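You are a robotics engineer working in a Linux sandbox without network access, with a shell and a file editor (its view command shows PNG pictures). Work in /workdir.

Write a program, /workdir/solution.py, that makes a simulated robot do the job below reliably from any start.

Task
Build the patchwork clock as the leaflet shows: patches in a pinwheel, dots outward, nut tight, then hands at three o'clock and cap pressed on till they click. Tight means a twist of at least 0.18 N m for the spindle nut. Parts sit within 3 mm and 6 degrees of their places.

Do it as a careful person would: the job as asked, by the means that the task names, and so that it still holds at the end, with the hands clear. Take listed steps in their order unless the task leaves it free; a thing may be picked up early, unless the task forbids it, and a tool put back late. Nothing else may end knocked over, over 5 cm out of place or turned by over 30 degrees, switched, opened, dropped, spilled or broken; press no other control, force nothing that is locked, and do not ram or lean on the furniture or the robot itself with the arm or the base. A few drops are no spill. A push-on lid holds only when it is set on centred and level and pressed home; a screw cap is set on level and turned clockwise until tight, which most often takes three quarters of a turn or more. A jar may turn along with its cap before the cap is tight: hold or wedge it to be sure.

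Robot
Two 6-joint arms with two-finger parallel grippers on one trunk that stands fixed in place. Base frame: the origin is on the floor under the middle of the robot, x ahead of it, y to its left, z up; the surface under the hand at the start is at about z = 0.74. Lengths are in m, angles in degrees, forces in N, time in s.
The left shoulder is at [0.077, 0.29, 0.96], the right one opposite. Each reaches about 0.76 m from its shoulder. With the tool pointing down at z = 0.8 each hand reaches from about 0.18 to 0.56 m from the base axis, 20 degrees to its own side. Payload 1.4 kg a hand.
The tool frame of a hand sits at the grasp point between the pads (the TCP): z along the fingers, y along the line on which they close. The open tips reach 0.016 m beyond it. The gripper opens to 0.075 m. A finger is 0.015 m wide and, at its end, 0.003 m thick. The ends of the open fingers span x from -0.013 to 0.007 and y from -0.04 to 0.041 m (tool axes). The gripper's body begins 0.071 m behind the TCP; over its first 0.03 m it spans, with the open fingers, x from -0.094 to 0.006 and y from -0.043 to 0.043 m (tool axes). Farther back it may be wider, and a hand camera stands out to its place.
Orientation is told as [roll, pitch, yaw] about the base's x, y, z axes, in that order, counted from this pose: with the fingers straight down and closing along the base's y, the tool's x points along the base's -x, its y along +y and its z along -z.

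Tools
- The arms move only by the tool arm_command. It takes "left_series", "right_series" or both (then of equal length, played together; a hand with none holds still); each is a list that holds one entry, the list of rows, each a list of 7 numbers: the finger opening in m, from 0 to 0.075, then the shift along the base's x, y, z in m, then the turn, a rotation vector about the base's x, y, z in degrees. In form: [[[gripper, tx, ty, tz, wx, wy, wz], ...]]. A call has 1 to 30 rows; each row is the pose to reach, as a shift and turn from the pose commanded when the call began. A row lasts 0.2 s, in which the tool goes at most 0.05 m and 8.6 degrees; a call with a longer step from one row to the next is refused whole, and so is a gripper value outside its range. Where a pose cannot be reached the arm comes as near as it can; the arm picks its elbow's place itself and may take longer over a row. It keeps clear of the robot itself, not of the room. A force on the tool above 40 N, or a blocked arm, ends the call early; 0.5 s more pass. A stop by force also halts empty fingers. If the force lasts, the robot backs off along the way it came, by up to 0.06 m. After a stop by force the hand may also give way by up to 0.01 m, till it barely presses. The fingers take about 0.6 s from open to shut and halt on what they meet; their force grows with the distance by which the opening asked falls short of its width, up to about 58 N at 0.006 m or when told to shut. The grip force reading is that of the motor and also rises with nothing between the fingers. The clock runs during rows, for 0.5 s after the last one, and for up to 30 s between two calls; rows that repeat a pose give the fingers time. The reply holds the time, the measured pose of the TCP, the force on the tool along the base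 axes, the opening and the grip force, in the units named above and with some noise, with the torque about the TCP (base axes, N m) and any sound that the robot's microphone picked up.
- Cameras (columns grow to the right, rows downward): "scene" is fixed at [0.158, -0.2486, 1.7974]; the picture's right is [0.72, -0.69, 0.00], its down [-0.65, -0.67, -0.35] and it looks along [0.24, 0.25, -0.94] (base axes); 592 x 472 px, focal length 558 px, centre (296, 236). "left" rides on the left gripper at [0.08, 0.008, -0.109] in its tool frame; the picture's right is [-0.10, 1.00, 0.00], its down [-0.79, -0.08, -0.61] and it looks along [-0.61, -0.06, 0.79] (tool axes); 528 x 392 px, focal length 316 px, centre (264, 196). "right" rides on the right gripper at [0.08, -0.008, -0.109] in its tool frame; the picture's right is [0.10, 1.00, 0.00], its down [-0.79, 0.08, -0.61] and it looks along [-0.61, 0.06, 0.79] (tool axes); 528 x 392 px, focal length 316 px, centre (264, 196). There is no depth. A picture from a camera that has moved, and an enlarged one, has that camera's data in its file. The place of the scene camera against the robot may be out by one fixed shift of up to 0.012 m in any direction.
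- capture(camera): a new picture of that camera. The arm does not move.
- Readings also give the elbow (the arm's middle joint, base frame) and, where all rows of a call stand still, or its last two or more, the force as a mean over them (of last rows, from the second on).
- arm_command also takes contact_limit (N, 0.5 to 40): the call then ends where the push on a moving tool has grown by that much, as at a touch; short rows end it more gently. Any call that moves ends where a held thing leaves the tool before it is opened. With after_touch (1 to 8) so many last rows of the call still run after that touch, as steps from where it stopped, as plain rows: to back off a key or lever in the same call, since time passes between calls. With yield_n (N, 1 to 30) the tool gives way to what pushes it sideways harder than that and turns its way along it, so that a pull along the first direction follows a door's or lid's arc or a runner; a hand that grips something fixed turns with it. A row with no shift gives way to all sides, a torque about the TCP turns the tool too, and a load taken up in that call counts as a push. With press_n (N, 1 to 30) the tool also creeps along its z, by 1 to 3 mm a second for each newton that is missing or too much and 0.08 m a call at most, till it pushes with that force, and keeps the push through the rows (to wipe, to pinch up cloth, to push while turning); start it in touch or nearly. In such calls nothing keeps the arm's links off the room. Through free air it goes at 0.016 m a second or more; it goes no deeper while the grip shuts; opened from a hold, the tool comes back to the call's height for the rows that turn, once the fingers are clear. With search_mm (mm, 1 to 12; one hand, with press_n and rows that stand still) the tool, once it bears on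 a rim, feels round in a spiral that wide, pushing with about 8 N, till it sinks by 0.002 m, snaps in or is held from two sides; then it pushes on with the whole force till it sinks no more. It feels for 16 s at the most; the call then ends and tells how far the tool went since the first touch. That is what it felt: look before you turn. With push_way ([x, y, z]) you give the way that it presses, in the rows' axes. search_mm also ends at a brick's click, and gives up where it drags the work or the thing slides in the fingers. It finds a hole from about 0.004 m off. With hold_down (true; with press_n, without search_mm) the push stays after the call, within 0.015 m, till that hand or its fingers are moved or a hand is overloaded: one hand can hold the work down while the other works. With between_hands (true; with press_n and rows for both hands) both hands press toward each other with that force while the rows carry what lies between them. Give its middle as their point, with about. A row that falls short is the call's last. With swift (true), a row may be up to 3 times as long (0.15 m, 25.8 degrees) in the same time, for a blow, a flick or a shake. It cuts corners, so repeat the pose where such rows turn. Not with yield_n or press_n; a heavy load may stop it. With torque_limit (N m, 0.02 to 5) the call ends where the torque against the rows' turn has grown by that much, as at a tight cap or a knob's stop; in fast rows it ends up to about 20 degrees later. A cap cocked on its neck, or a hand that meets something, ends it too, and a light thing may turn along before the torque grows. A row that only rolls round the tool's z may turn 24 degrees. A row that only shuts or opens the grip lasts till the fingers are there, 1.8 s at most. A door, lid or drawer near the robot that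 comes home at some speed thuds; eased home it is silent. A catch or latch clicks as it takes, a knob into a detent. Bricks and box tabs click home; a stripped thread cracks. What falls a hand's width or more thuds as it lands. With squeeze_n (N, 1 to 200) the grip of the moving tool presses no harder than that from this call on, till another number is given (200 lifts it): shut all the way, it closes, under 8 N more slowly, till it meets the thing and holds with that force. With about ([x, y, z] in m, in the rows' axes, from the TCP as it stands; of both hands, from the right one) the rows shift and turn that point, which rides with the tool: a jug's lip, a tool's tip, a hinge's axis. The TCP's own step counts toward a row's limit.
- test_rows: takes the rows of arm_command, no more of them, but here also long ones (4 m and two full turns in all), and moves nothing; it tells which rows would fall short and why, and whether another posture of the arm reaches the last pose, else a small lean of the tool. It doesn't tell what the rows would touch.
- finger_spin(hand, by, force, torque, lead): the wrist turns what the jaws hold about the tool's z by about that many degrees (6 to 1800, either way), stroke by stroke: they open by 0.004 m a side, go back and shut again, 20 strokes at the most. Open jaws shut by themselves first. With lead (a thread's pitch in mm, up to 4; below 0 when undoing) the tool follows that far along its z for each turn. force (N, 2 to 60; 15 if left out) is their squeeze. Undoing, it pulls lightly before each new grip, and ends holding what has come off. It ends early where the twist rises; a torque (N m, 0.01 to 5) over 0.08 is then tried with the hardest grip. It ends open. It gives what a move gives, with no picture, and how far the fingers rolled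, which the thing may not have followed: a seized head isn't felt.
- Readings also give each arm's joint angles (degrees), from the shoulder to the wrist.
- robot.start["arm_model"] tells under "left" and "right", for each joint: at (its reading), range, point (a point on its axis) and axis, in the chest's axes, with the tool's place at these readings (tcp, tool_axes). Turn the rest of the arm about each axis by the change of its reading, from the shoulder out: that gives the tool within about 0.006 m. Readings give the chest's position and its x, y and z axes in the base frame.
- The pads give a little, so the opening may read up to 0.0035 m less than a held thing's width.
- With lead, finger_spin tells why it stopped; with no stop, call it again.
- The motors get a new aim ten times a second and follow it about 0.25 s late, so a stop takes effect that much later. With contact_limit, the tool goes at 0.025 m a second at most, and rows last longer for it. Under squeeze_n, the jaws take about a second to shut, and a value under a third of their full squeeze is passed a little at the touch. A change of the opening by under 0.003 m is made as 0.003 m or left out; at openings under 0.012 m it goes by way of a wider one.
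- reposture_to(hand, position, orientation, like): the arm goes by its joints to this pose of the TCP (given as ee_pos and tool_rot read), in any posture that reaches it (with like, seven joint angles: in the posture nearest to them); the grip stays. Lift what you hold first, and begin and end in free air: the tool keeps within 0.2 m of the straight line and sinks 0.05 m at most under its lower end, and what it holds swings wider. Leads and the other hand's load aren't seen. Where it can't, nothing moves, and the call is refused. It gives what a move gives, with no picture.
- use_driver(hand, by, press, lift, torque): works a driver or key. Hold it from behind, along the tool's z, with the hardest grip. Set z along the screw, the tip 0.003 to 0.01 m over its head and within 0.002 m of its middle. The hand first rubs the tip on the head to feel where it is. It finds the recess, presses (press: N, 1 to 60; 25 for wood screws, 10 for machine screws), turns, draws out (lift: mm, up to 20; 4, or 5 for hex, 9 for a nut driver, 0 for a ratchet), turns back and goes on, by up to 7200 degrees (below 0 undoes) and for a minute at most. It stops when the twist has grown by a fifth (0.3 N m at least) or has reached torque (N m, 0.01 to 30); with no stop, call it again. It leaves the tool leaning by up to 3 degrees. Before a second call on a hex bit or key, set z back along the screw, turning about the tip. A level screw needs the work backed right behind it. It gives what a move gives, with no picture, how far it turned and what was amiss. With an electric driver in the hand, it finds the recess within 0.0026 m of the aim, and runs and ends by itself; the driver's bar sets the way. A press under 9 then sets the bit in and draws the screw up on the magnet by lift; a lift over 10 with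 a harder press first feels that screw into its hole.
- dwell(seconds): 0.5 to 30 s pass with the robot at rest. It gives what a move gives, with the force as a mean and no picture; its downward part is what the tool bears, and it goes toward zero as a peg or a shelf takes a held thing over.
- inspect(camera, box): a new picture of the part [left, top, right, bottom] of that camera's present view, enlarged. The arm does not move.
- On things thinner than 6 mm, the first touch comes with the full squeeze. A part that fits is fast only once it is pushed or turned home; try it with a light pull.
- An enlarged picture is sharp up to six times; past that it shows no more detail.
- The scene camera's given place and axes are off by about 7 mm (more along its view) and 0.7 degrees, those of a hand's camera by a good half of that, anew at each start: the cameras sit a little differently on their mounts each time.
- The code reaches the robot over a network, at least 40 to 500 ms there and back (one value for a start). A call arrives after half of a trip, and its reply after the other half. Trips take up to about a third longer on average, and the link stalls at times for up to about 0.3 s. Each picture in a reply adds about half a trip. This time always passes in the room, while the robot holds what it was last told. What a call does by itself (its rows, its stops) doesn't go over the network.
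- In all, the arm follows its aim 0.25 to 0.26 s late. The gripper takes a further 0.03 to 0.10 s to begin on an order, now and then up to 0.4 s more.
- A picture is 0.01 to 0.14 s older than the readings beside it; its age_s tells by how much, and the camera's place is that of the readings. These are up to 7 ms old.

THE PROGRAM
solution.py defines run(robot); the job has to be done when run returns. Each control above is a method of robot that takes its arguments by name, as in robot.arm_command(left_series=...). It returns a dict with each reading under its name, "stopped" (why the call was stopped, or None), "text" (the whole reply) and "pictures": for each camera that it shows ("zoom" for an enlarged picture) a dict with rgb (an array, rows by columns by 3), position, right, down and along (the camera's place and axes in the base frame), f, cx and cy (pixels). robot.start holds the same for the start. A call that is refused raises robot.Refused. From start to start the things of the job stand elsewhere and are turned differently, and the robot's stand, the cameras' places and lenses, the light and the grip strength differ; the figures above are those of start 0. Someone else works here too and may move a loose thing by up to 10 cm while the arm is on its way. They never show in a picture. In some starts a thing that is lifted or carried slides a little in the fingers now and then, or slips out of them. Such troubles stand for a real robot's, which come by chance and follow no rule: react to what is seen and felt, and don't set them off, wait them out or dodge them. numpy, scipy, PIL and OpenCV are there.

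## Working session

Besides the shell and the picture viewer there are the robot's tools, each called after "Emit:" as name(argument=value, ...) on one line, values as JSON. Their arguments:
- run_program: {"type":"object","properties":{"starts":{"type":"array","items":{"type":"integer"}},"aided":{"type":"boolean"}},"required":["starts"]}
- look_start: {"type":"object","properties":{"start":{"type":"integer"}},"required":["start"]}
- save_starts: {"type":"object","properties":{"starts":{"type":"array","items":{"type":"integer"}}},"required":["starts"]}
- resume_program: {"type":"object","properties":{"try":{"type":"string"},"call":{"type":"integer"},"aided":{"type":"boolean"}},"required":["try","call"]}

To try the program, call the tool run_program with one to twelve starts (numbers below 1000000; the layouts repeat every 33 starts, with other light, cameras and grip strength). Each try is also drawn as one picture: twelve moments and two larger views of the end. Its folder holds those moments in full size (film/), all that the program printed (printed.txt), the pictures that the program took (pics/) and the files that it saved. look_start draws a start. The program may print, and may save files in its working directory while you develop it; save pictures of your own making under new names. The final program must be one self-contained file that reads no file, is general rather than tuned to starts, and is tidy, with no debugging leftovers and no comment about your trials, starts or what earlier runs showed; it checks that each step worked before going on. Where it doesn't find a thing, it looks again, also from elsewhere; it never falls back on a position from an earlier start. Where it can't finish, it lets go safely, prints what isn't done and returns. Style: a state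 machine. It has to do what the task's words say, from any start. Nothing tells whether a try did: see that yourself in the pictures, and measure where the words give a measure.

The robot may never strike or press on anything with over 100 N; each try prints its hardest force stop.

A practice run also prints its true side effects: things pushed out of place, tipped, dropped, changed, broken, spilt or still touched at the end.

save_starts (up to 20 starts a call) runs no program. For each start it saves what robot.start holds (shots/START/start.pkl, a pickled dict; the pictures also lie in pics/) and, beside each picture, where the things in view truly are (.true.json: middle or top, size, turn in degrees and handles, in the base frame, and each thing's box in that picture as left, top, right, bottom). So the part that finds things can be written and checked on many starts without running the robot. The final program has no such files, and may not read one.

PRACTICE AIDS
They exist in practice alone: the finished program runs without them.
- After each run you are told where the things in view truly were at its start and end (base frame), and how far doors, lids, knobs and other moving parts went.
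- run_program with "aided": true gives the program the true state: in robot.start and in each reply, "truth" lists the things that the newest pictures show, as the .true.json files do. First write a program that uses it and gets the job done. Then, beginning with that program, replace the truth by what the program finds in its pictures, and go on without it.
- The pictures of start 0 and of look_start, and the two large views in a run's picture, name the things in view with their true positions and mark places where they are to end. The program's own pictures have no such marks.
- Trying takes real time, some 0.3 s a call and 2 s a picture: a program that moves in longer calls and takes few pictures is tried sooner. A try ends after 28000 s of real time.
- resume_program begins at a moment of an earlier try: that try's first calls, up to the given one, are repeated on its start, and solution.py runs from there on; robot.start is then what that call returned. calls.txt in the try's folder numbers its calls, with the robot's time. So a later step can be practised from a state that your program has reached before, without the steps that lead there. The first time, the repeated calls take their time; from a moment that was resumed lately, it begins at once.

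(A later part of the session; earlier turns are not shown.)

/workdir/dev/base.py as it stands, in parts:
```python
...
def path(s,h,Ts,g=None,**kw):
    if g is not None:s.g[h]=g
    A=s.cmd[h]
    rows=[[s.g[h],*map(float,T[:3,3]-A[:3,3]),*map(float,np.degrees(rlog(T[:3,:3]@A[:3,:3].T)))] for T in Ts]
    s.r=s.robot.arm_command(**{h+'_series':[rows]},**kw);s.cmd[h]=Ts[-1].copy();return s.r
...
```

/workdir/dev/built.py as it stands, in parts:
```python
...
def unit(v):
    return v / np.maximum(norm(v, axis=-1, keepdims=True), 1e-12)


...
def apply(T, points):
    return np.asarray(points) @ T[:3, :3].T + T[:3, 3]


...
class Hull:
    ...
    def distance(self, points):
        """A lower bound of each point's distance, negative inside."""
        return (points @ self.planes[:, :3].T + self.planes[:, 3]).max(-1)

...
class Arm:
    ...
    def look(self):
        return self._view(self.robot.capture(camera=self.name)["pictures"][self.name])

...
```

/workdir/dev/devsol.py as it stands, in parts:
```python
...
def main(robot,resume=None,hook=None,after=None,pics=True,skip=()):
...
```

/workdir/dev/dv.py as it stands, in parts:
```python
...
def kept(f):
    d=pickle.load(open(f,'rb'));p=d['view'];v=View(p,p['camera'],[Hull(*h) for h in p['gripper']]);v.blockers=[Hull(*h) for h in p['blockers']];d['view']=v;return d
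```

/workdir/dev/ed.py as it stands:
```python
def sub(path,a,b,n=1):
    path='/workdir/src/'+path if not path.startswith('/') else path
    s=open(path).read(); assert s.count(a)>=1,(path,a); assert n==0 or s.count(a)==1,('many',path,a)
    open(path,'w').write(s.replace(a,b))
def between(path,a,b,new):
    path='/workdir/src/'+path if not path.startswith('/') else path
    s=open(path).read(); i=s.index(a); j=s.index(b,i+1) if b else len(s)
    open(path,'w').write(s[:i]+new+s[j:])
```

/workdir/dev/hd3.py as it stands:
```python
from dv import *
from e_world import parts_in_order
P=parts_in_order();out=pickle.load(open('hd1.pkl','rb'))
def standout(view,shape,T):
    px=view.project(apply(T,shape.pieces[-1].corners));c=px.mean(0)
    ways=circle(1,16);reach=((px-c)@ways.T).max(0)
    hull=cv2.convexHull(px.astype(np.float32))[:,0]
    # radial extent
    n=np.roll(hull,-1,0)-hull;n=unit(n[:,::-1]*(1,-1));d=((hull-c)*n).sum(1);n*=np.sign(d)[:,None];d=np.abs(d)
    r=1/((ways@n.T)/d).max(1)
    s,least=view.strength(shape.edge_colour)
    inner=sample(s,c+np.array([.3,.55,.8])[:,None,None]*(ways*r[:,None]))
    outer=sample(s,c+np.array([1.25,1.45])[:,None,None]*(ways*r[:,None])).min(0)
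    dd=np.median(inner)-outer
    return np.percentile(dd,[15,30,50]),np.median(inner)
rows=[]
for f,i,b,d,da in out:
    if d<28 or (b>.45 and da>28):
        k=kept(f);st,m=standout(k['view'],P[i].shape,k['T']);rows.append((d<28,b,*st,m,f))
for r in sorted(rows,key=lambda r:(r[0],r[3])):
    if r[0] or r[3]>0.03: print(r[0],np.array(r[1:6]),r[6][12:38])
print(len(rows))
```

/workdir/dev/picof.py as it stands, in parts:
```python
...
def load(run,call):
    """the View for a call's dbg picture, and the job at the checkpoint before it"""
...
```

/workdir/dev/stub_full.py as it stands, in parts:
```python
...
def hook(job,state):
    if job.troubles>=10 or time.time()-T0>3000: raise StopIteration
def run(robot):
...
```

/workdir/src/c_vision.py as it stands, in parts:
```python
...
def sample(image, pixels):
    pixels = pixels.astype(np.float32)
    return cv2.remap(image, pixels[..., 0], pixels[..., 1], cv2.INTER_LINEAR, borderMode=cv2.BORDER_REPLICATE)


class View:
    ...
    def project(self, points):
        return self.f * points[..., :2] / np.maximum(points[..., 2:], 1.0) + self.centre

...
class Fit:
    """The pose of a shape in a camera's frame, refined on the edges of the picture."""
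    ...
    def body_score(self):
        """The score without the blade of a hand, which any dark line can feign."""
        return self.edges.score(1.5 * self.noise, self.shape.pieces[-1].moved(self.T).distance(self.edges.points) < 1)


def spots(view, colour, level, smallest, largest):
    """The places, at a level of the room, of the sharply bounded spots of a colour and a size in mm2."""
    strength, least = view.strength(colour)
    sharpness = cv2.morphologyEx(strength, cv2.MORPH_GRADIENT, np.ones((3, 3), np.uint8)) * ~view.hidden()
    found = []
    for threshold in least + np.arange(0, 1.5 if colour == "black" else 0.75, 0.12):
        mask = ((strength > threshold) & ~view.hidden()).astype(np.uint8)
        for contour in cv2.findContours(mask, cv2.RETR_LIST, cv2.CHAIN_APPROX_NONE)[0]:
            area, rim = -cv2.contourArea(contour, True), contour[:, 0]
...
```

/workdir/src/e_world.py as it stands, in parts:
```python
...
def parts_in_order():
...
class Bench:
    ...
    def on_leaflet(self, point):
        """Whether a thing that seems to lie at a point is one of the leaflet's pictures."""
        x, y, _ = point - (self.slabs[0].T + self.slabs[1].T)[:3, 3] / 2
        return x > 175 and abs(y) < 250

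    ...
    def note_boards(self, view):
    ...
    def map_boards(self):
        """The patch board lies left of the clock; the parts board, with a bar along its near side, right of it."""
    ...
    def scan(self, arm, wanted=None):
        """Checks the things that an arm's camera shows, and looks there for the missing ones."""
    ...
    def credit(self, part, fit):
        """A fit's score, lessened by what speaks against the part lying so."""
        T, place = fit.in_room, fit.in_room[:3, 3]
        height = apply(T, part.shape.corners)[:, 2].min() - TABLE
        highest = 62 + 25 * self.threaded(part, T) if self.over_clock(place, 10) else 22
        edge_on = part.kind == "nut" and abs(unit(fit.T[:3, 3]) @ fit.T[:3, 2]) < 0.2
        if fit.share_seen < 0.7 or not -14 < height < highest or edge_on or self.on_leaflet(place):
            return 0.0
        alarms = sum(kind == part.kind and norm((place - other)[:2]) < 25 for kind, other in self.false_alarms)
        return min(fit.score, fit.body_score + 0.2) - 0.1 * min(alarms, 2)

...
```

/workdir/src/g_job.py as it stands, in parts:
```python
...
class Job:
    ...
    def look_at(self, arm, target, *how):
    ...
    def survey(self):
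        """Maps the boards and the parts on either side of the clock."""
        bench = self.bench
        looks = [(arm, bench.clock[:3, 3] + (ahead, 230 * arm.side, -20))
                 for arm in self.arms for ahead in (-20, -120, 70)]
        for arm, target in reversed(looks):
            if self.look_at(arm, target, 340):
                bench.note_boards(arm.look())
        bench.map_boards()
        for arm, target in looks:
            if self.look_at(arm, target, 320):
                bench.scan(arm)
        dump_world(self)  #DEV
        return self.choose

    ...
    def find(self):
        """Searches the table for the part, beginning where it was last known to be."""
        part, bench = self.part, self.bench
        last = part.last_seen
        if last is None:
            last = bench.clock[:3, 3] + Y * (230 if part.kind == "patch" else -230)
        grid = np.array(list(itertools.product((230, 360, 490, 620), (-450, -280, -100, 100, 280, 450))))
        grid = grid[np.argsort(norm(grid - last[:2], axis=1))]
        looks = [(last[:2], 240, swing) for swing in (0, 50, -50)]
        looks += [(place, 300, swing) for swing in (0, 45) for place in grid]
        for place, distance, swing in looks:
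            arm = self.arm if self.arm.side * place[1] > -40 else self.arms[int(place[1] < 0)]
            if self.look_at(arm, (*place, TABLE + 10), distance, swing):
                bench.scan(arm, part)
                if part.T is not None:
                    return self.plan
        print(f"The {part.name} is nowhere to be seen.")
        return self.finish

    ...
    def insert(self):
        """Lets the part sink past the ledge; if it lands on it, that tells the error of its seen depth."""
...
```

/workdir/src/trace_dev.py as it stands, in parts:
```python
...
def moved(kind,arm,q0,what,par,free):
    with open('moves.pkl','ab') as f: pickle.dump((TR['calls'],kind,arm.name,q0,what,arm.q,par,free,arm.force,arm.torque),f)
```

View /workdir/dev/m2.png

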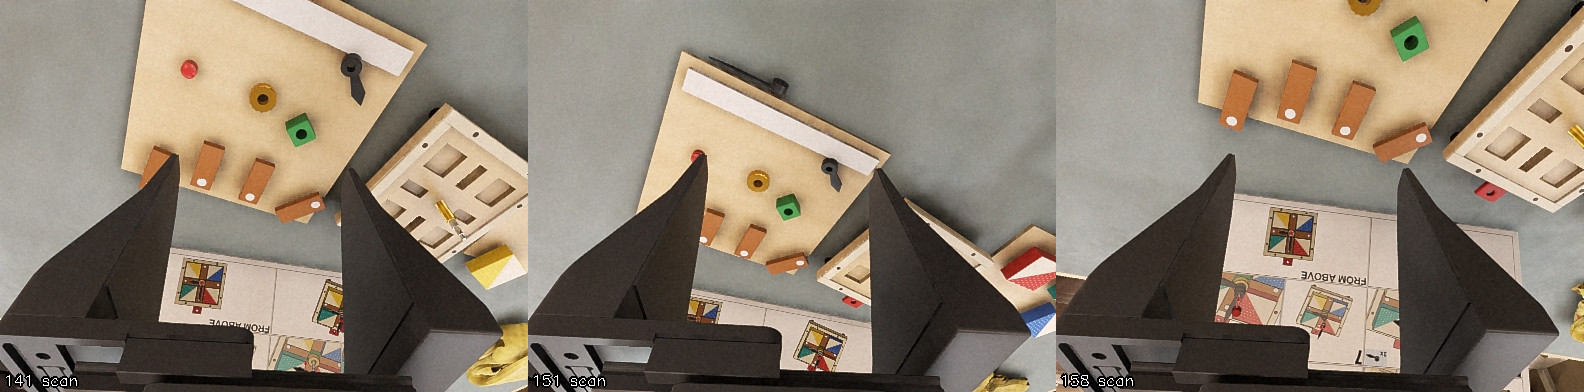

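```bash
cd /workdir/dev; cat >> hd3.py <<'E'
print('----')
for r in sorted(rows,key=lambda r:(r[0],r[3])):
    k=kept(r[6]);T=k['T'];c=abs(unit(T[:3,3])@T[:3,2])
    if (r[0] and c<.6) or (not r[0] and (c>.2 or r[3]>.3)): print(r[0],np.array(r[1:6]),'cos %.2f'%c,r[6][12:38])
E
python3 hd3.py | sed -n '/----/,$p'; cat ../src/f_plan.py
```

```text
----
False [ 0.47 -1.19 -1.17 -0.93  0.08] cos 0.64 start54/keep/0115_identify
False [ 0.58 -0.91 -0.79 -0.54  0.11] cos 0.98 start54/keep/0106_identify
False [ 0.48 -0.49 -0.42 -0.28  0.3 ] cos 0.53 start46/keep/0101_identify
False [ 0.5  -0.23 -0.2   0.14  1.23] cos 0.54 start62/keep/0114_identify
False [ 0.54 -0.08  0.04  0.09  0.46] cos 0.26 start61/keep/0112_identify
False [ 0.47 -0.09  0.07  0.29  1.25] cos 0.31 start52/keep/0133_identify
False [0.48 0.18 0.24 0.36 1.03] cos 0.24 start54/keep/0106_identify
False [0.52 0.26 0.3  0.85 1.25] cos 0.00 start52/keep/0126_identify
False [0.46 0.22 0.31 0.38 0.86] cos 0.44 start89/keep/0176_identify
False [0.45 0.17 0.33 0.36 1.24] cos 0.76 start54/keep/0104_identify
False [0.51 0.2  0.39 1.   1.29] cos 0.00 start54/keep/0137_identify
False [0.53 0.43 0.48 0.75 1.17] cos 0.07 start46/keep/0106_identify
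False [0.54 0.45 0.49 0.66 1.25] cos 0.10 start55/keep/0083_identify
False [0.46 0.12 0.54 0.63 2.04] cos 0.70 start56/keep/0101_identify
False [0.48 0.52 0.58 1.21 2.18] cos 0.03 start63/keep/0121_identify
False [0.47 0.4  0.61 1.06 1.25] cos 0.09 start52/keep/0128_identify
False [0.49 0.01 0.62 0.72 1.64] cos 0.45 start62/keep/0113_identify
False [0.46 0.22 0.67 0.82 1.76] cos 0.17 start63/keep/0082_identify
False [0.47 0.34 0.71 1.24 1.45] cos 0.78 start52/keep/0144_identify
False [0.47 0.57 0.72 0.82 2.26] cos 0.01 start69/keep/0108_identify
False [0.7  0.6  0.78 1.09 1.63] cos 0.01 start46/keep/0106_identify
False [0.59 0.64 0.8  1.06 1.98] cos 0.01 start63/keep/0089_identify
False [0.59 0.31 0.84 1.   1.25] cos 0.01 start52/keep/0140_identify
False [0.48 0.35 0.92 1.02 1.25] cos 0.00 start52/keep/0140_identify
False [0.51 0.36 0.97 1.02 1.15] cos 0.01 start52/keep/0130_identify
True [0.   0.25 0.35 0.45 1.6 ] cos 0.12 start36/keep/0146_identify
True [0.8  0.66 0.67 0.69 1.7 ] cos 0.29 start89/keep/0147_identify
True [0.85 0.7  0.76 0.78 1.72] cos 0.30 start56/keep/0135_identify
True [0.49 0.75 0.88 0.92 1.91] cos 0.28 start89/keep/0158_identify
True [0.82 0.85 1.12 1.4  1.98] cos 0.56 start63/keep/0139_identify
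True [0.94 1.08 1.38 1.49 1.9 ] cos 0.52 start89/keep/0106_identify
True [0.95 1.28 1.42 1.5  2.03] cos 0.52 start56/keep/0099_identify
from e_world import *  #DEV


# ---------------------------------------------------------------- planning

HOVER = 32.0
STROKE_HOVER = 16.0
RELAY_COST = 3.0
PITCHES = (-42, -30, -20, -10, 0, 6, 12, 18, 24, 30, 36, 42)
TUMBLED = 52.0
TRUNK_FRONT, TRUNK_TOP = 165.0, 960.0
FINGER_Z, FINGER_REAR, FINGER_THICKNESS = np.array(FINGER_SECTIONS)[::-1].T


def gripper_corners(opening):
    half = [(x, opening / 2 + y, z) for z, rear, thick in FINGER_SECTIONS
            for x in (rear, FINGER_FRONT) for y in (0, thick)]
    half = np.array(half + [(6, 48, -57), (-94, 48, -57), (99, 32, -94), (113, 32, -114)])
    return np.r_[half, half * (1, -1, 1)]


def clearance(T, narrowest, widest, points):
    """How far the gripper stays from some points while its fingers move between two openings."""
    x, y, z = apply(inv(T), points).T
    y = np.abs(y)
    finger = np.max([x - FINGER_FRONT, 0.75 * (np.interp(z, FINGER_Z, FINGER_REAR) - x), narrowest / 2 - y,
                     y - widest / 2 - np.interp(z, FINGER_Z, FINGER_THICKNESS), z - FINGER_Z[-1]], axis=0)
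    palm = np.max([np.abs(x + 44) - 53, y - 51, z + 54], axis=0)
    camera = np.max([np.abs(x - 56) - 60, y - 36, z + 88], axis=0)
    return np.min([finger, palm, camera], initial=50)


OUTER_CORNERS = gripper_corners(50)


def strain(arm, T, fine=False):
    """The cost of a tool pose for its nearness to the joints' limits and the trunk; fine work needs a bent elbow."""
    q = arm.joints_for(T)
    if q is None or T[1, 3] * arm.side < -230:
        return math.inf
    cost = 2.5 * np.exp(-np.minimum(q - LOWEST, HIGHEST - q) / (5, 5, 8, 4, 5, 5)).sum()
    cost += fine * 1.8 * math.exp((38 - q[2]) / 9)
    if T[0, 3] < 380:
        corners = apply(forward(arm.side, q), OUTER_CORNERS)
        gap = np.maximum(corners[:, 0] - TRUNK_FRONT, corners[:, 2] - TRUNK_TOP).min()
        cost += 4 * math.exp(-gap / 10) if gap > -10 else math.inf
    return cost


def grasp_pose(part, azimuth, pitch, along=0.0):
    """The tool in the part's frame; the azimuth is the way that the camera faces."""
    R = ry(-pitch) @ DOWN
    lowest = min((R @ (x, 0, FINGER_Z[-1]))[2] for x in (FINGER_FRONT, FINGER_REAR[-1]))
    pad = R @ (0.5 + max(pitch, 0) / 12, 0, 12)
    return pose(rz(azimuth)) @ pose(R, (along - pad[0], 0, part.tips - lowest))


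def width_across(part, grasp):
    return np.ptp(part.body @ grasp[:3, 1])


@dataclass
class Choice:
    """An arm, a pose (its meaning is the planner's), the opening that has room there, and a cost."""
    cost: float = math.inf
    arm: Arm = None
    T: np.ndarray = None
    opening: float = WIDE_OPEN


def cheapest(choices):
    return min([Choice(), *choices], key=lambda choice: choice.cost)


class Planner:
    """Weighs the ways to take one part and to put it somewhere."""

    def __init__(self, bench, arms, part):
        self.bench, self.arms, self.part = bench, arms, part
        self.points = bench.obstacles(part.shape)
        self._near = {}

    def room(self, T, width, rise):
        """The cost of a tool pose and of the way to it for their nearness to things, and the best opening."""
        key = tuple(np.rint(T[:2, 3] / 40))
        if key not in self._near:
            self._near[key] = self.points[norm(self.points[:, :2] - np.multiply(key, 40), axis=1) < 140]
        points, found = self._near[key], []
        corners = apply(T, gripper_corners(width + 10))
        if corners[:, 2].min() < TABLE - 0.5 or self.bench.near_leaflet(corners):
            return math.inf, 0
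        points = points[points[:, 2] > corners[:, 2].min() - 0.5]
        for spare, penalty in ((8, 0), (5, 0.3), (3, 1.0)):
            opening = min(width + 2 * spare, WIDE_OPEN)
            gap = min(clearance(shifted(T, rise * share), width, opening, points) for share in (0, 0.35))
            found.append((penalty + 4 * math.exp(-gap / 1.5) if gap > -1.5 else math.inf, opening))
            if gap > 4:
                break
        return min(found)

    def grasps(self, any_way=False):
        """Grasps with their costs; any_way adds those that are only fit for moving the part about."""
        part = self.part
        step = {"square": 90, "patch": 90, "strip": 90 if any_way else 180}.get(part.kind, 15)
        offsets = (0, -10) if part.kind in ("strip", "patch") and not any_way else (0,)
        for azimuth, pitch, along in itertools.product(range(0, 360, step), PITCHES, offsets):
            over_blade = part.kind == "hand" and abs(wrap(azimuth, 180)) > 30
            grasp = shifted(grasp_pose(part, azimuth, pitch, along), 1.7 * over_blade * Z)
            if any_way:
                yield ((pitch - 6) / 26) ** 2 + 1.5 * over_blade, grasp
            elif not over_blade:
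                yield self.unfitness(grasp) - along / 25, grasp

    def unfitness(self, grasp):
        """The cost of seating a part with a grasp that gives the camera a poor view of it."""
        pitch = math.atan2(-grasp[2, 0], -grasp[2, 2]) / DEG
        askew = abs(math.asin(np.clip(grasp[0, 1], -1, 1))) / DEG
        if self.part.kind in ("strip", "hand") and askew > 50:
            return math.inf
        return ((pitch - 6) / 14) ** 2 + (self.part.kind == "hand") * (askew / 35) ** 2

    def taking(self, arm, T, grasp):
        """The best way to close on the part at a pose; the choice's pose is the tool's in the part's frame."""
        tool, width, found = T @ grasp, width_across(self.part, grasp), []
        slope = math.asin(tool[2, 1]) / DEG
        pivot = pose(p=apply(tool, 12 * Z))
        for lift, roll in itertools.product((0, 2.5, 5), (0,) if tilt_of(T) < 1 else (0, slope / 2, slope)):
            rolled = pivot @ pose(turn(unit(np.cross(Z, tool[:3, 1])) * roll), lift * Z) @ inv(pivot) @ tool
            rise = way_out(rolled)
            cost = (roll / 12) ** 2 + lift ** 3 / 20 + (angle(rolled[:3, 2], -Z) / 50) ** 2 + strain(arm, rolled, True)
            if cost < cheapest(found).cost and strain(arm, shifted(rolled, rise)) < math.inf:
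                crowding, opening = self.room(rolled, width + 9 * abs(roll) * DEG, rise)
                found.append(Choice(cost + crowding, arm, inv(T) @ rolled, opening))
        return cheapest(found)

    def seating(self, arm, grasp):
        """The best seat for the part when it is held so; the choice's pose is the seat."""
        width, found = width_across(self.part, grasp), []
        for seat in self.bench.free_seats(self.part):
            tool = self.bench.clock @ seat @ grasp
            cost = strain(arm, self.bench.clock @ self.part.above(seat) @ grasp)
            if cost < math.inf:
                found.append((max(cost, strain(arm, tool, True)), seat, tool))
        best = Choice()
        for cost, seat, tool in sorted(found, key=lambda entry: entry[0]):
            if cost + 0.05 < best.cost:
                crowding, opening = self.room(tool, width, 30 * Z)
                best = cheapest([best, Choice(cost + crowding, arm, seat, opening)])
        return best

    @cached_property
    def seatable(self):
        """Each arm and grasp with which the part could be seated, with its cost."""
        found, known = [], {}
        for arm, (cost, grasp) in itertools.product(self.arms, self.grasps()):
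            key = (arm.name, round(grasp[2, 0], 3)) if self.part.symmetry < 360 else len(known)
            if key not in known:
                known[key] = self.seating(arm, grasp).cost
            found.append((cost + known[key], arm, grasp))
        return sorted((entry for entry in found if entry[0] < math.inf), key=lambda entry: entry[0])

    def direct(self, T, limit=math.inf):
        """The best way to take the part from a pose straight to its seat."""
        best = Choice()
        for cost, arm, grasp in self.seatable:
            if cost + 0.1 < min(best.cost, limit):
                choice = self.taking(arm, T, grasp)
                best = cheapest([best, replace(choice, cost=choice.cost + cost + self.shunned(arm, grasp))])
        return best

    def shunned(self, arm, grasp):
        return sum(1.5 for name, failed in self.part.failed_grasps
                   if name == arm.name and norm(step_between(failed, grasp)[3:]) < 20)

    @cached_property
    def free_places(self):
        """Level places with room round them, those that are easiest for both arms first."""
        cells = np.array(list(itertools.product(range(280, 500, 20), range(-200, 320, 20), [TABLE])), float)
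        things = self.points[self.points[:, 2] > TABLE + 6.5]
        gaps = cKDTree(things[:, :2]).query(cells[:, :2])[0] - norm(self.part.shape.corners[:, :2], axis=1).max()
        levels = np.array([self.bench.level(cells, margin) for margin in (-28, 28)])
        cells[:, 2] = levels[0]
        costs = np.hypot(cells[:, 0] - 60, np.abs(cells[:, 1]) + 300) / 40 + 6 * np.exp(-gaps / 20)
        places = []
        for i in np.argsort(costs):
            if gaps[i] > 10 and levels[0, i] == levels[1, i] and not self.bench.over_clock(cells[i]):
                if len(places) < 3 and all(norm(cells[i] - place) > 65 for place in places):
                    places.append(cells[i])
        return places

    @cached_property
    def stages(self):
        """Poses on the table from which the part could go straight to its seat, with the cost of that."""
        poses = [pose(rz(yaw), place - self.part.foot * Z) for place in self.free_places
                 for yaw in range(0, self.part.symmetry or 1, 30)]
        found = [(self.direct(T).cost, T) for T in poses]
        return sorted(((cost, T @ pose(rz(yaw))) for cost, T in found if cost < math.inf
                       for yaw in range(0, 360, self.part.symmetry or 30)), key=lambda entry: entry[0])

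    def staging(self, arm, grasp):
        """The best place to set the part down when it is held so; the choice's pose is the part's."""
        best, lowest = Choice(), apply(grasp, gripper_corners(width_across(self.part, grasp) + 10))[:, 2].min()
        for cost, T in self.stages:
            tool = T @ grasp
            tool[2, 3] += max(0, TABLE + 1 - T[2, 3] - lowest)
            cost += strain(arm, tool)
            if cost + 0.1 < best.cost and strain(arm, shifted(tool, way_out(tool))) < math.inf:
                crowding, opening = self.room(tool, width_across(self.part, grasp), way_out(tool))
                best = cheapest([best, Choice(cost + crowding, arm, T, opening)])
        return best

    def righting(self, arm, grasp):
        """The best way to let go of the part so that it falls toward upright; the choice's pose is the part's."""
        width, leans = width_across(self.part, grasp), []
        load, gripper = apply(inv(grasp), self.part.shape.corners), gripper_corners(width + 12)
        for pitch, roll in itertools.product(range(-48, 49, 8), range(-56, 57, 8)):
            R = ry(-pitch) @ rx(roll) @ DOWN
            fall = max(0, (load @ R[2]).min() - (gripper @ R[2]).min() + 1)
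            tilt = tilt_of(self.part.upright(pose(R) @ inv(grasp)))
            leans.append((tilt / 8 + fall / 3 + abs(pitch) / 100, R, fall - (load @ R[2]).min()))
        best = Choice()
        for cost, R, height in sorted(leans, key=lambda entry: entry[0])[:40]:
            for place, yaw in itertools.product(self.free_places, range(0, 360, 30)) if cost + 0.5 < best.cost else ():
                tool = pose(rz(yaw) @ R, place + height * Z - rz(yaw) @ R @ load.mean(0) * (1, 1, 0))
                effort = strain(arm, tool) + strain(arm, shifted(tool, way_out(tool)))
                if cost + effort < best.cost:
                    crowding, opening = self.room(tool, width, way_out(tool))
                    best = cheapest([best, Choice(cost + effort + crowding, arm, tool @ inv(grasp), opening)])
        return best

    def tumbled_grasp(self):
        """The grasp with which a part that lies on its side or back can be turned farthest toward upright."""
        part, found = self.part, []
        up = max((sign * axis for axis in (X, Y, Z) for sign in (1, -1)), key=lambda axis: part.T[2, :3] @ axis)
        depth = np.ptp(part.body @ up) / 2
        lying = pose(turn_onto(Z, up), part.hub - up * (min(depth - 2, 6) + part.tips))
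        for arm, azimuth, pitch in itertools.product(self.arms, range(0, 360, 90), (-42, -25, 0, 15, 30, 42)):
            grasp = lying @ grasp_pose(part, azimuth, pitch)
            choice = Choice() if part.kind == "hand" and abs(grasp[0, 1]) > 0.5 else self.taking(arm, part.T, grasp)
            if choice.arm:
                choice.cost += self.righting(arm, grasp).cost + self.shunned(arm, grasp)
                found.append(choice)
        return cheapest(found)

    def first_grasp(self):
        """The grasp that begins the best way to the seat, straight or by a stage on the table."""
        if tilt_of(self.part.T) > TUMBLED:
            return self.tumbled_grasp()
        if self.bench.threaded(self.part, self.part.T):
            return self.direct(self.part.T)
        best = self.direct(self.part.T)
        if self.seatable and best.cost > self.seatable[0][0] + RELAY_COST * (1 + self.part.relays):
            takings = []
            for arm, (cost, grasp) in itertools.product(self.arms, self.grasps(True)):
                choice = self.taking(arm, self.part.T, grasp)
                cost += choice.cost + self.shunned(arm, grasp) + RELAY_COST * (1 + self.part.relays)
                takings.append((replace(choice, cost=cost), grasp))
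            for choice, grasp in sorted(takings, key=lambda entry: entry[0].cost):
                if self.stages and choice.cost + self.stages[0][0] + 0.2 < best.cost:
                    best = cheapest([best, replace(choice, cost=choice.cost + self.staging(choice.arm, grasp).cost)])
        return best


def longest_stroke(arm, nut, place):
    """The grasp from which an arm turns the nut at a place farthest; the choice's pose is in the room's axes."""
    found = []
    for pitch in (14, 20, 26, 32):
        grasps = [grasp_pose(nut, heading(arm, place) + swing, pitch) for swing in range(-130, 131, 5)]
        angles = [arm.joints_for(shifted(grasp, place + STROKE_HOVER * Z)) for grasp in grasps]
        usable = [q is not None and (np.minimum(q - LOWEST, HIGHEST - q) > 6).all() for q in angles]
        for end in np.flatnonzero(usable):
            length = len(list(itertools.takewhile(bool, usable[end::-1])))
            cost = pitch / 2 - length + 4 * strain(arm, shifted(grasps[end], place), True)
            found.append(Choice(cost, arm, grasps[end], 50))
    return cheapest(found)


def heading(arm, point):
    return math.atan2(point[1] - 300 * arm.side, point[0] - 60) / DEG


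def way_out(tool):
    """The step from a grasp to the pose from which it is approached."""
    return HOVER * unit(Z - 2 * tool[:3, 2])


def viewpoint(arm, target, distance, swing=0.0, roll=0.0, pitch=0.0):
    """Joint angles at which an arm's camera sees a point above its fingertips, leaning out as far as it must."""
    sight = arm.mount[:3, :3] @ unit(np.array([0, -0.25, 1]))
    for ease, lean in itertools.product((1, 0.6, 0), (0, 6, -6, 12, -12, 18, -20, 24, 30, 36)):
        R = rz(heading(arm, target) + ease * swing) @ ry(-pitch - lean) @ rx(ease * roll) @ DOWN
        T = pose(R, target - R @ (arm.mount[:3, 3] + distance * sight))
        T[2, 3] = max(T[2, 3], CLOCK_FLOOR + SPINDLE_TOP + 55)
        q = arm.joints_for(T)
        if q is not None and T[1, 3] * arm.side > -180 and 200 < T[0, 3] < 570 and strain(arm, T) < 4:
            return q
    return None
```

```bash
cd /workdir/dev; cat picof.py ed.py; cat ../src/a_geometry.py | sed -n 1,159p | grep -n "def \|^class \|^[A-Z_]* =" ; grep -n "body_score" ../src/*.py | cut -c1-150
```

```text
from dv import *
from g_job import *
import json
from PIL import Image
def load(run,call):
    """the View for a call's dbg picture, and the job at the checkpoint before it"""
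    d=glob.glob('/workdir/runs/'+run)[0];j=cv2.imread(sorted(glob.glob(f'{d}/dbg/{call:04d}_*'))[0],cv2.IMREAD_REDUCED_COLOR_8).astype(float)
    calls=[l.split()[-1] for l in open(d+'/calls.txt')];first=int(open(d+'/calls.txt').readline().split()[0])
    F=[f for f in sorted(glob.glob(d+'/pics/*.png'),key=lambda f:int(os.path.basename(f).split('_')[0]))]
    k=len(F)-1-sum(c in('capture','inspect') for c in calls[call-first+1:])
    f=min(F[max(k-2,0):k+3],key=lambda f:np.abs(cv2.resize(cv2.imread(f),j.shape[1::-1],interpolation=cv2.INTER_AREA)-j).mean()+.01*(f!=F[k]))
    p=json.load(open(f[:-4]+'.json'));p['rgb']=np.array(Image.open(f).convert('RGB'))
    cks=sorted(glob.glob(d+'/ck/*.pkl'));job,_=restore([c for c in cks if int(os.path.basename(c)[:4])<=call][-1],None)
    return p,job
def view_of(p,job,name,width=75):
    arm=[a for a in job.arms if a.name==name][0];s=pickle.load(open('/workdir/shots/0/start.pkl','rb'))
    m0=inv(toolp(s,name))@campose(s['pictures'][name]);arm.q=inverse(arm.side,campose(p)@inv(m0));arm.width=width
    return arm._view(p)
def sub(path,a,b,n=1):
    path='/workdir/src/'+path if not path.startswith('/') else path
    s=open(path).read(); assert s.count(a)>=1,(path,a); assert n==0 or s.count(a)==1,('many',path,a)
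    open(path,'w').write(s.replace(a,b))
def between(path,a,b,new):
    path='/workdir/src/'+path if not path.startswith('/') else path
    s=open(path).read(); i=s.index(a); j=s.index(b,i+1) if b else len(s)
    open(path,'w').write(s[:i]+new+s[j:])
22:DOWN = np.diag([-1.0, 1.0, -1.0])
23:DEG = math.pi / 180
27:def unit(v):
31:def rx(a):
36:def ry(a):
41:def rz(a):
46:def turn(vector):
50:def turn_vector(R):
58:def turn_onto(a, b):
63:def angle(a, b):
67:def wrap(a, period=360):
71:def pose(R=np.eye(3), p=(0, 0, 0)):
77:def inv(T):
81:def apply(T, points):
85:def shifted(T, shift):
89:def stepped(T, step):
94:def step_between(A, B):
98:def tilt_of(T):
102:def yaw_of(T):
106:def levelled(T):
110:def rectangle(half_x, half_y, x=0.0, y=0.0):
114:def circle(radius, count=20, x=0.0, y=0.0):
119:def at_height(outline, z):
123:class Hull:
126:    def __init__(self, corners, planes=None, black=False):
133:    def prism(cls, outline, bottom, top, black=False):
136:    def moved(self, T):
139:    def distance(self, points):
143:    def entry(self, rays, margin=0.0):
152:def first_hit(hulls, rays, margin=0.0):
../src/c_vision.py:208:    def body_score(self):
../src/e_world.py:270:        if fit.score < 0.55 or fit.body_score < 0.3 or slack > 2:
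../src/e_world.py:321:                    note("identify", part.name, lean, fit.score, fit.body_score, fit.share_seen, found[-1][0], fit.in_room[:3, 3
../src/e_world.py:336:        return min(fit.score, fit.body_score + 0.2) - 0.1 * min(alarms, 2)
../src/g_job.py:316:        if fit.score < 0.45 or fit.body_score < 0.3:
```

```bash
cd /workdir/dev; python3 - <<'E'
from ed import *
sub('c_vision.py','''self.shape.pieces[-1].moved(self.T).distance(self.edges.points) < 1)
''','''self.shape.pieces[-1].moved(self.T).distance(self.edges.points) < 1)

    @property
    def standout(self):
        """By how much the body shows its colour more strongly than most of what lies round it."""
        corners = self.view.project(apply(self.T, self.shape.pieces[-1].corners))
        spokes = cv2.convexHull(corners.astype(np.float32))[:, 0] - corners.mean(0)
        strength, _ = self.view.strength(self.shape.colour)
        rings = sample(strength, corners.mean(0) + np.multiply.outer((0.3, 0.55, 0.8, 1.25, 1.45), spokes))
        return np.percentile(np.median(rings[:3]) - rings[3:].min(0), 30)
''')
sub('e_world.py','''        edge_on = part.kind == "nut" and abs(unit(fit.T[:3, 3]) @ fit.T[:3, 2]) < 0.2
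        if fit.share_seen < 0.7 or not -14 < height < highest or edge_on or self.on_leaflet(place):
''','''        edge_on = part.kind in ("nut", "hand") and abs(unit(fit.T[:3, 3]) @ fit.T[:3, 2]) < 0.2
        faint = part.kind == "hand" and fit.standout < 0.25
        if fit.share_seen < 0.7 or not -14 < height < highest or edge_on or faint or self.on_leaflet(place):
''')
sub('g_job.py','''            last = bench.clock[:3, 3] + Y * (230 if part.kind == "patch" else -230)
''','''            last = bench.slabs[{"patch": 0, "hand": 2}.get(part.kind, 1)].T[:3, 3]
''')
between('g_job.py','''        looks = [(arm, bench.clock[:3, 3] + (ahead''','''        dump_world''','''        for arm, ahead in itertools.product(reversed(self.arms), (70, -120, -20)):
            if self.look_at(arm, bench.clock[:3, 3] + (ahead, 230 * arm.side, -20), 340):
                bench.note_boards(arm.look())
        bench.map_boards()
        for (arm, board), ahead in itertools.product(zip(self.arms, bench.slabs), (-20, -125, 60)):
            if self.look_at(arm, board.T[:3, 3] + ahead * X, 320):
                bench.scan(arm)
''')
E
cat > hd4.py <<'E'
from dv import *
from e_world import parts_in_order
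P=parts_in_order();out=pickle.load(open('hd1.pkl','rb'))
for f,i,b,d,da in out:
    if d<28 or (b>.42 and da>28):
        k=kept(f);T=k['T'];c=abs(unit(T[:3,3])@T[:3,2]);fit=Fit.__new__(Fit);fit.view,fit.shape,fit.T=k['view'],P[i].shape,T
        if d<28 or (c>.2 and fit.standout>.25): print(d<28,'%.2f %.2f'%(b,fit.standout),end=' | ')
E
python3 hd4.py; grep -h "\] board" ../runs/030_*/trace.txt | cut -c1-70 | paste - - ; grep -h calibrated ../runs/030_*/trace.txt | cut -c1-120
```

```text
False 0.44 0.30 | True 0.85 1.02 | True 0.00 0.50 | True 0.86 1.02 | True 0.93 0.94 | False 0.45 0.27 | False 0.47 0.33 | True 0.88 1.09 | True 0.88 0.41 | False 0.45 0.28 | False 0.44 0.64 | True 0.88 0.56 | True 0.82 1.01 | False 0.44 0.52 | True 0.88 0.99 | True 0.89 0.48 | True 0.95 1.47 | False 0.46 0.63 | True 0.85 0.81 | True 0.89 0.97 | True 0.74 0.51 | False 0.44 0.28 | True 0.79 0.89 | True 0.00 0.58 | False 0.49 0.65 | True 0.92 0.54 | True 0.83 0.42 | True 0.80 0.53 | True 0.81 0.52 | True 0.87 0.41 | True 0.82 1.17 | True 0.84 0.57 | False 0.44 0.79 | False 0.44 0.82 | True 0.82 0.50 | True 0.94 1.29 | True 0.80 0.66 | True 0.49 0.81 | False 0.46 0.27 | [68] board 201.14929 0 [454. 268. 746.]	[68] board 289.15237 0 [ 470. -186.  746.]
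[68] board 213.83116 2 [466. 276. 746.]	[68] board 280.08923 6 [ 498. -182.  746.]
[114] board 155.59311 0 [452. 226. 746.]	[114] board 240.88635 1 [ 478. -226.  746.]
[68] board 186.63266 -2 [462. 264. 746.]	[68] board 270.10205 0 [ 472. -186.  746.]
[68] board 175.55276 0 [464. 276. 746.]	[68] board 287.71616 2 [ 490. -174.  746.]
[68] board 191.67267 -1 [488. 250. 746.]	[68] board 286.5443 -3 [ 476. -204.  746.]
[68] board 172.14098 -1 [516. 258. 746.]	[68] board 279.5224 -1 [ 524. -192.  746.]
[68] board 207.17911 -1 [522. 310. 746.]	[68] board 259.0594 -1 [ 526. -146.  746.]
[68] board 151.03412 0 [460. 280. 746.]	[68] board 304.82434 2 [ 486. -170.  746.]
[68] board 207.92941 0 [468. 274. 746.]	[68] board 285.65442 3 [ 490. -172.  746.]
[68] board 191.62901 0 [454. 268. 746.]	[68] board 293.31354 0 [ 470. -186.  746.]
[68] board 182.88834 -1 [488. 250. 746.]	[68] board 263.8423 -3 [ 476. -204.  746.]
[48] calibrated 12 1.91 [ 5.1 -4.  -3.6 -3.7] [486.06  47.36 769.81] -8.57
[48] calibrated 12 2.62 [ 5.62 -2.8  -3.2  -3.95] [437.7   66.27 769.7 ] 4.01
[48] calibrated 11 60.61 [ 4.75 -3.9  -3.25 -3.25] [501.42  17.92 769.66] -2.44
[94] calibrated 12 9.67 [ 9.45 -8.   -6.85 -7.1 ] [503.16  15.72 769.52] -2.97
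[48] calibrated 12 0.93 [ 5.47 -4.   -3.25 -4.25] [429.5   47.28 769.22] 1.27
[48] calibrated 12 3.34 [ 5.12 -3.8  -3.1  -4.2 ] [469.88  51.02 769.18] -0.21
[48] calibrated 12 1.81 [ 6.07 -3.75 -3.45 -3.7 ] [388.67  34.96 768.93] -7.47
[48] calibrated 12 1.51 [ 5.4  -3.8  -3.75 -4.  ] [498.01  33.   769.87] 1.37
[48] calibrated 12 1.97 [ 3.9 -3.8 -4.1 -3.8] [498.94  89.37 771.96] -1.29
[48] calibrated 12 1.13 [ 4.95 -4.3  -4.45 -4.15] [405.65  53.26 769.4 ] 173.73
[48] calibrated 12 4.32 [ 4.45 -4.   -4.65 -4.  ] [509.12  57.24 769.8 ] 177.37
[48] calibrated 12 2.16 [ 5.1 -4.  -3.1 -4.1] [485.91  47.03 769.63] -8.54
[48] calibrated 12 1.75 [ 6.32 -3.65 -3.4  -3.8 ] [388.83  34.49 769.06] -7.42
```

```bash
cd /workdir; sed -i 's/time.time()-T0>3000/time.time()-T0>7000/' dev/stub_full.py; cat > solution.py <<'E'
import sys; sys.path.insert(0,'/workdir/dev')
from devsol import *
import time
T0=time.time()
def hook(job,state):
    if job.troubles>=8 or time.time()-T0>2500: raise StopIteration
def run(robot):
    main(robot,hook=hook,skip=('square','strip','patch','nut','cap'))
E
cp solution.py dev/stub_hands.py
```

```text
(no output)
```

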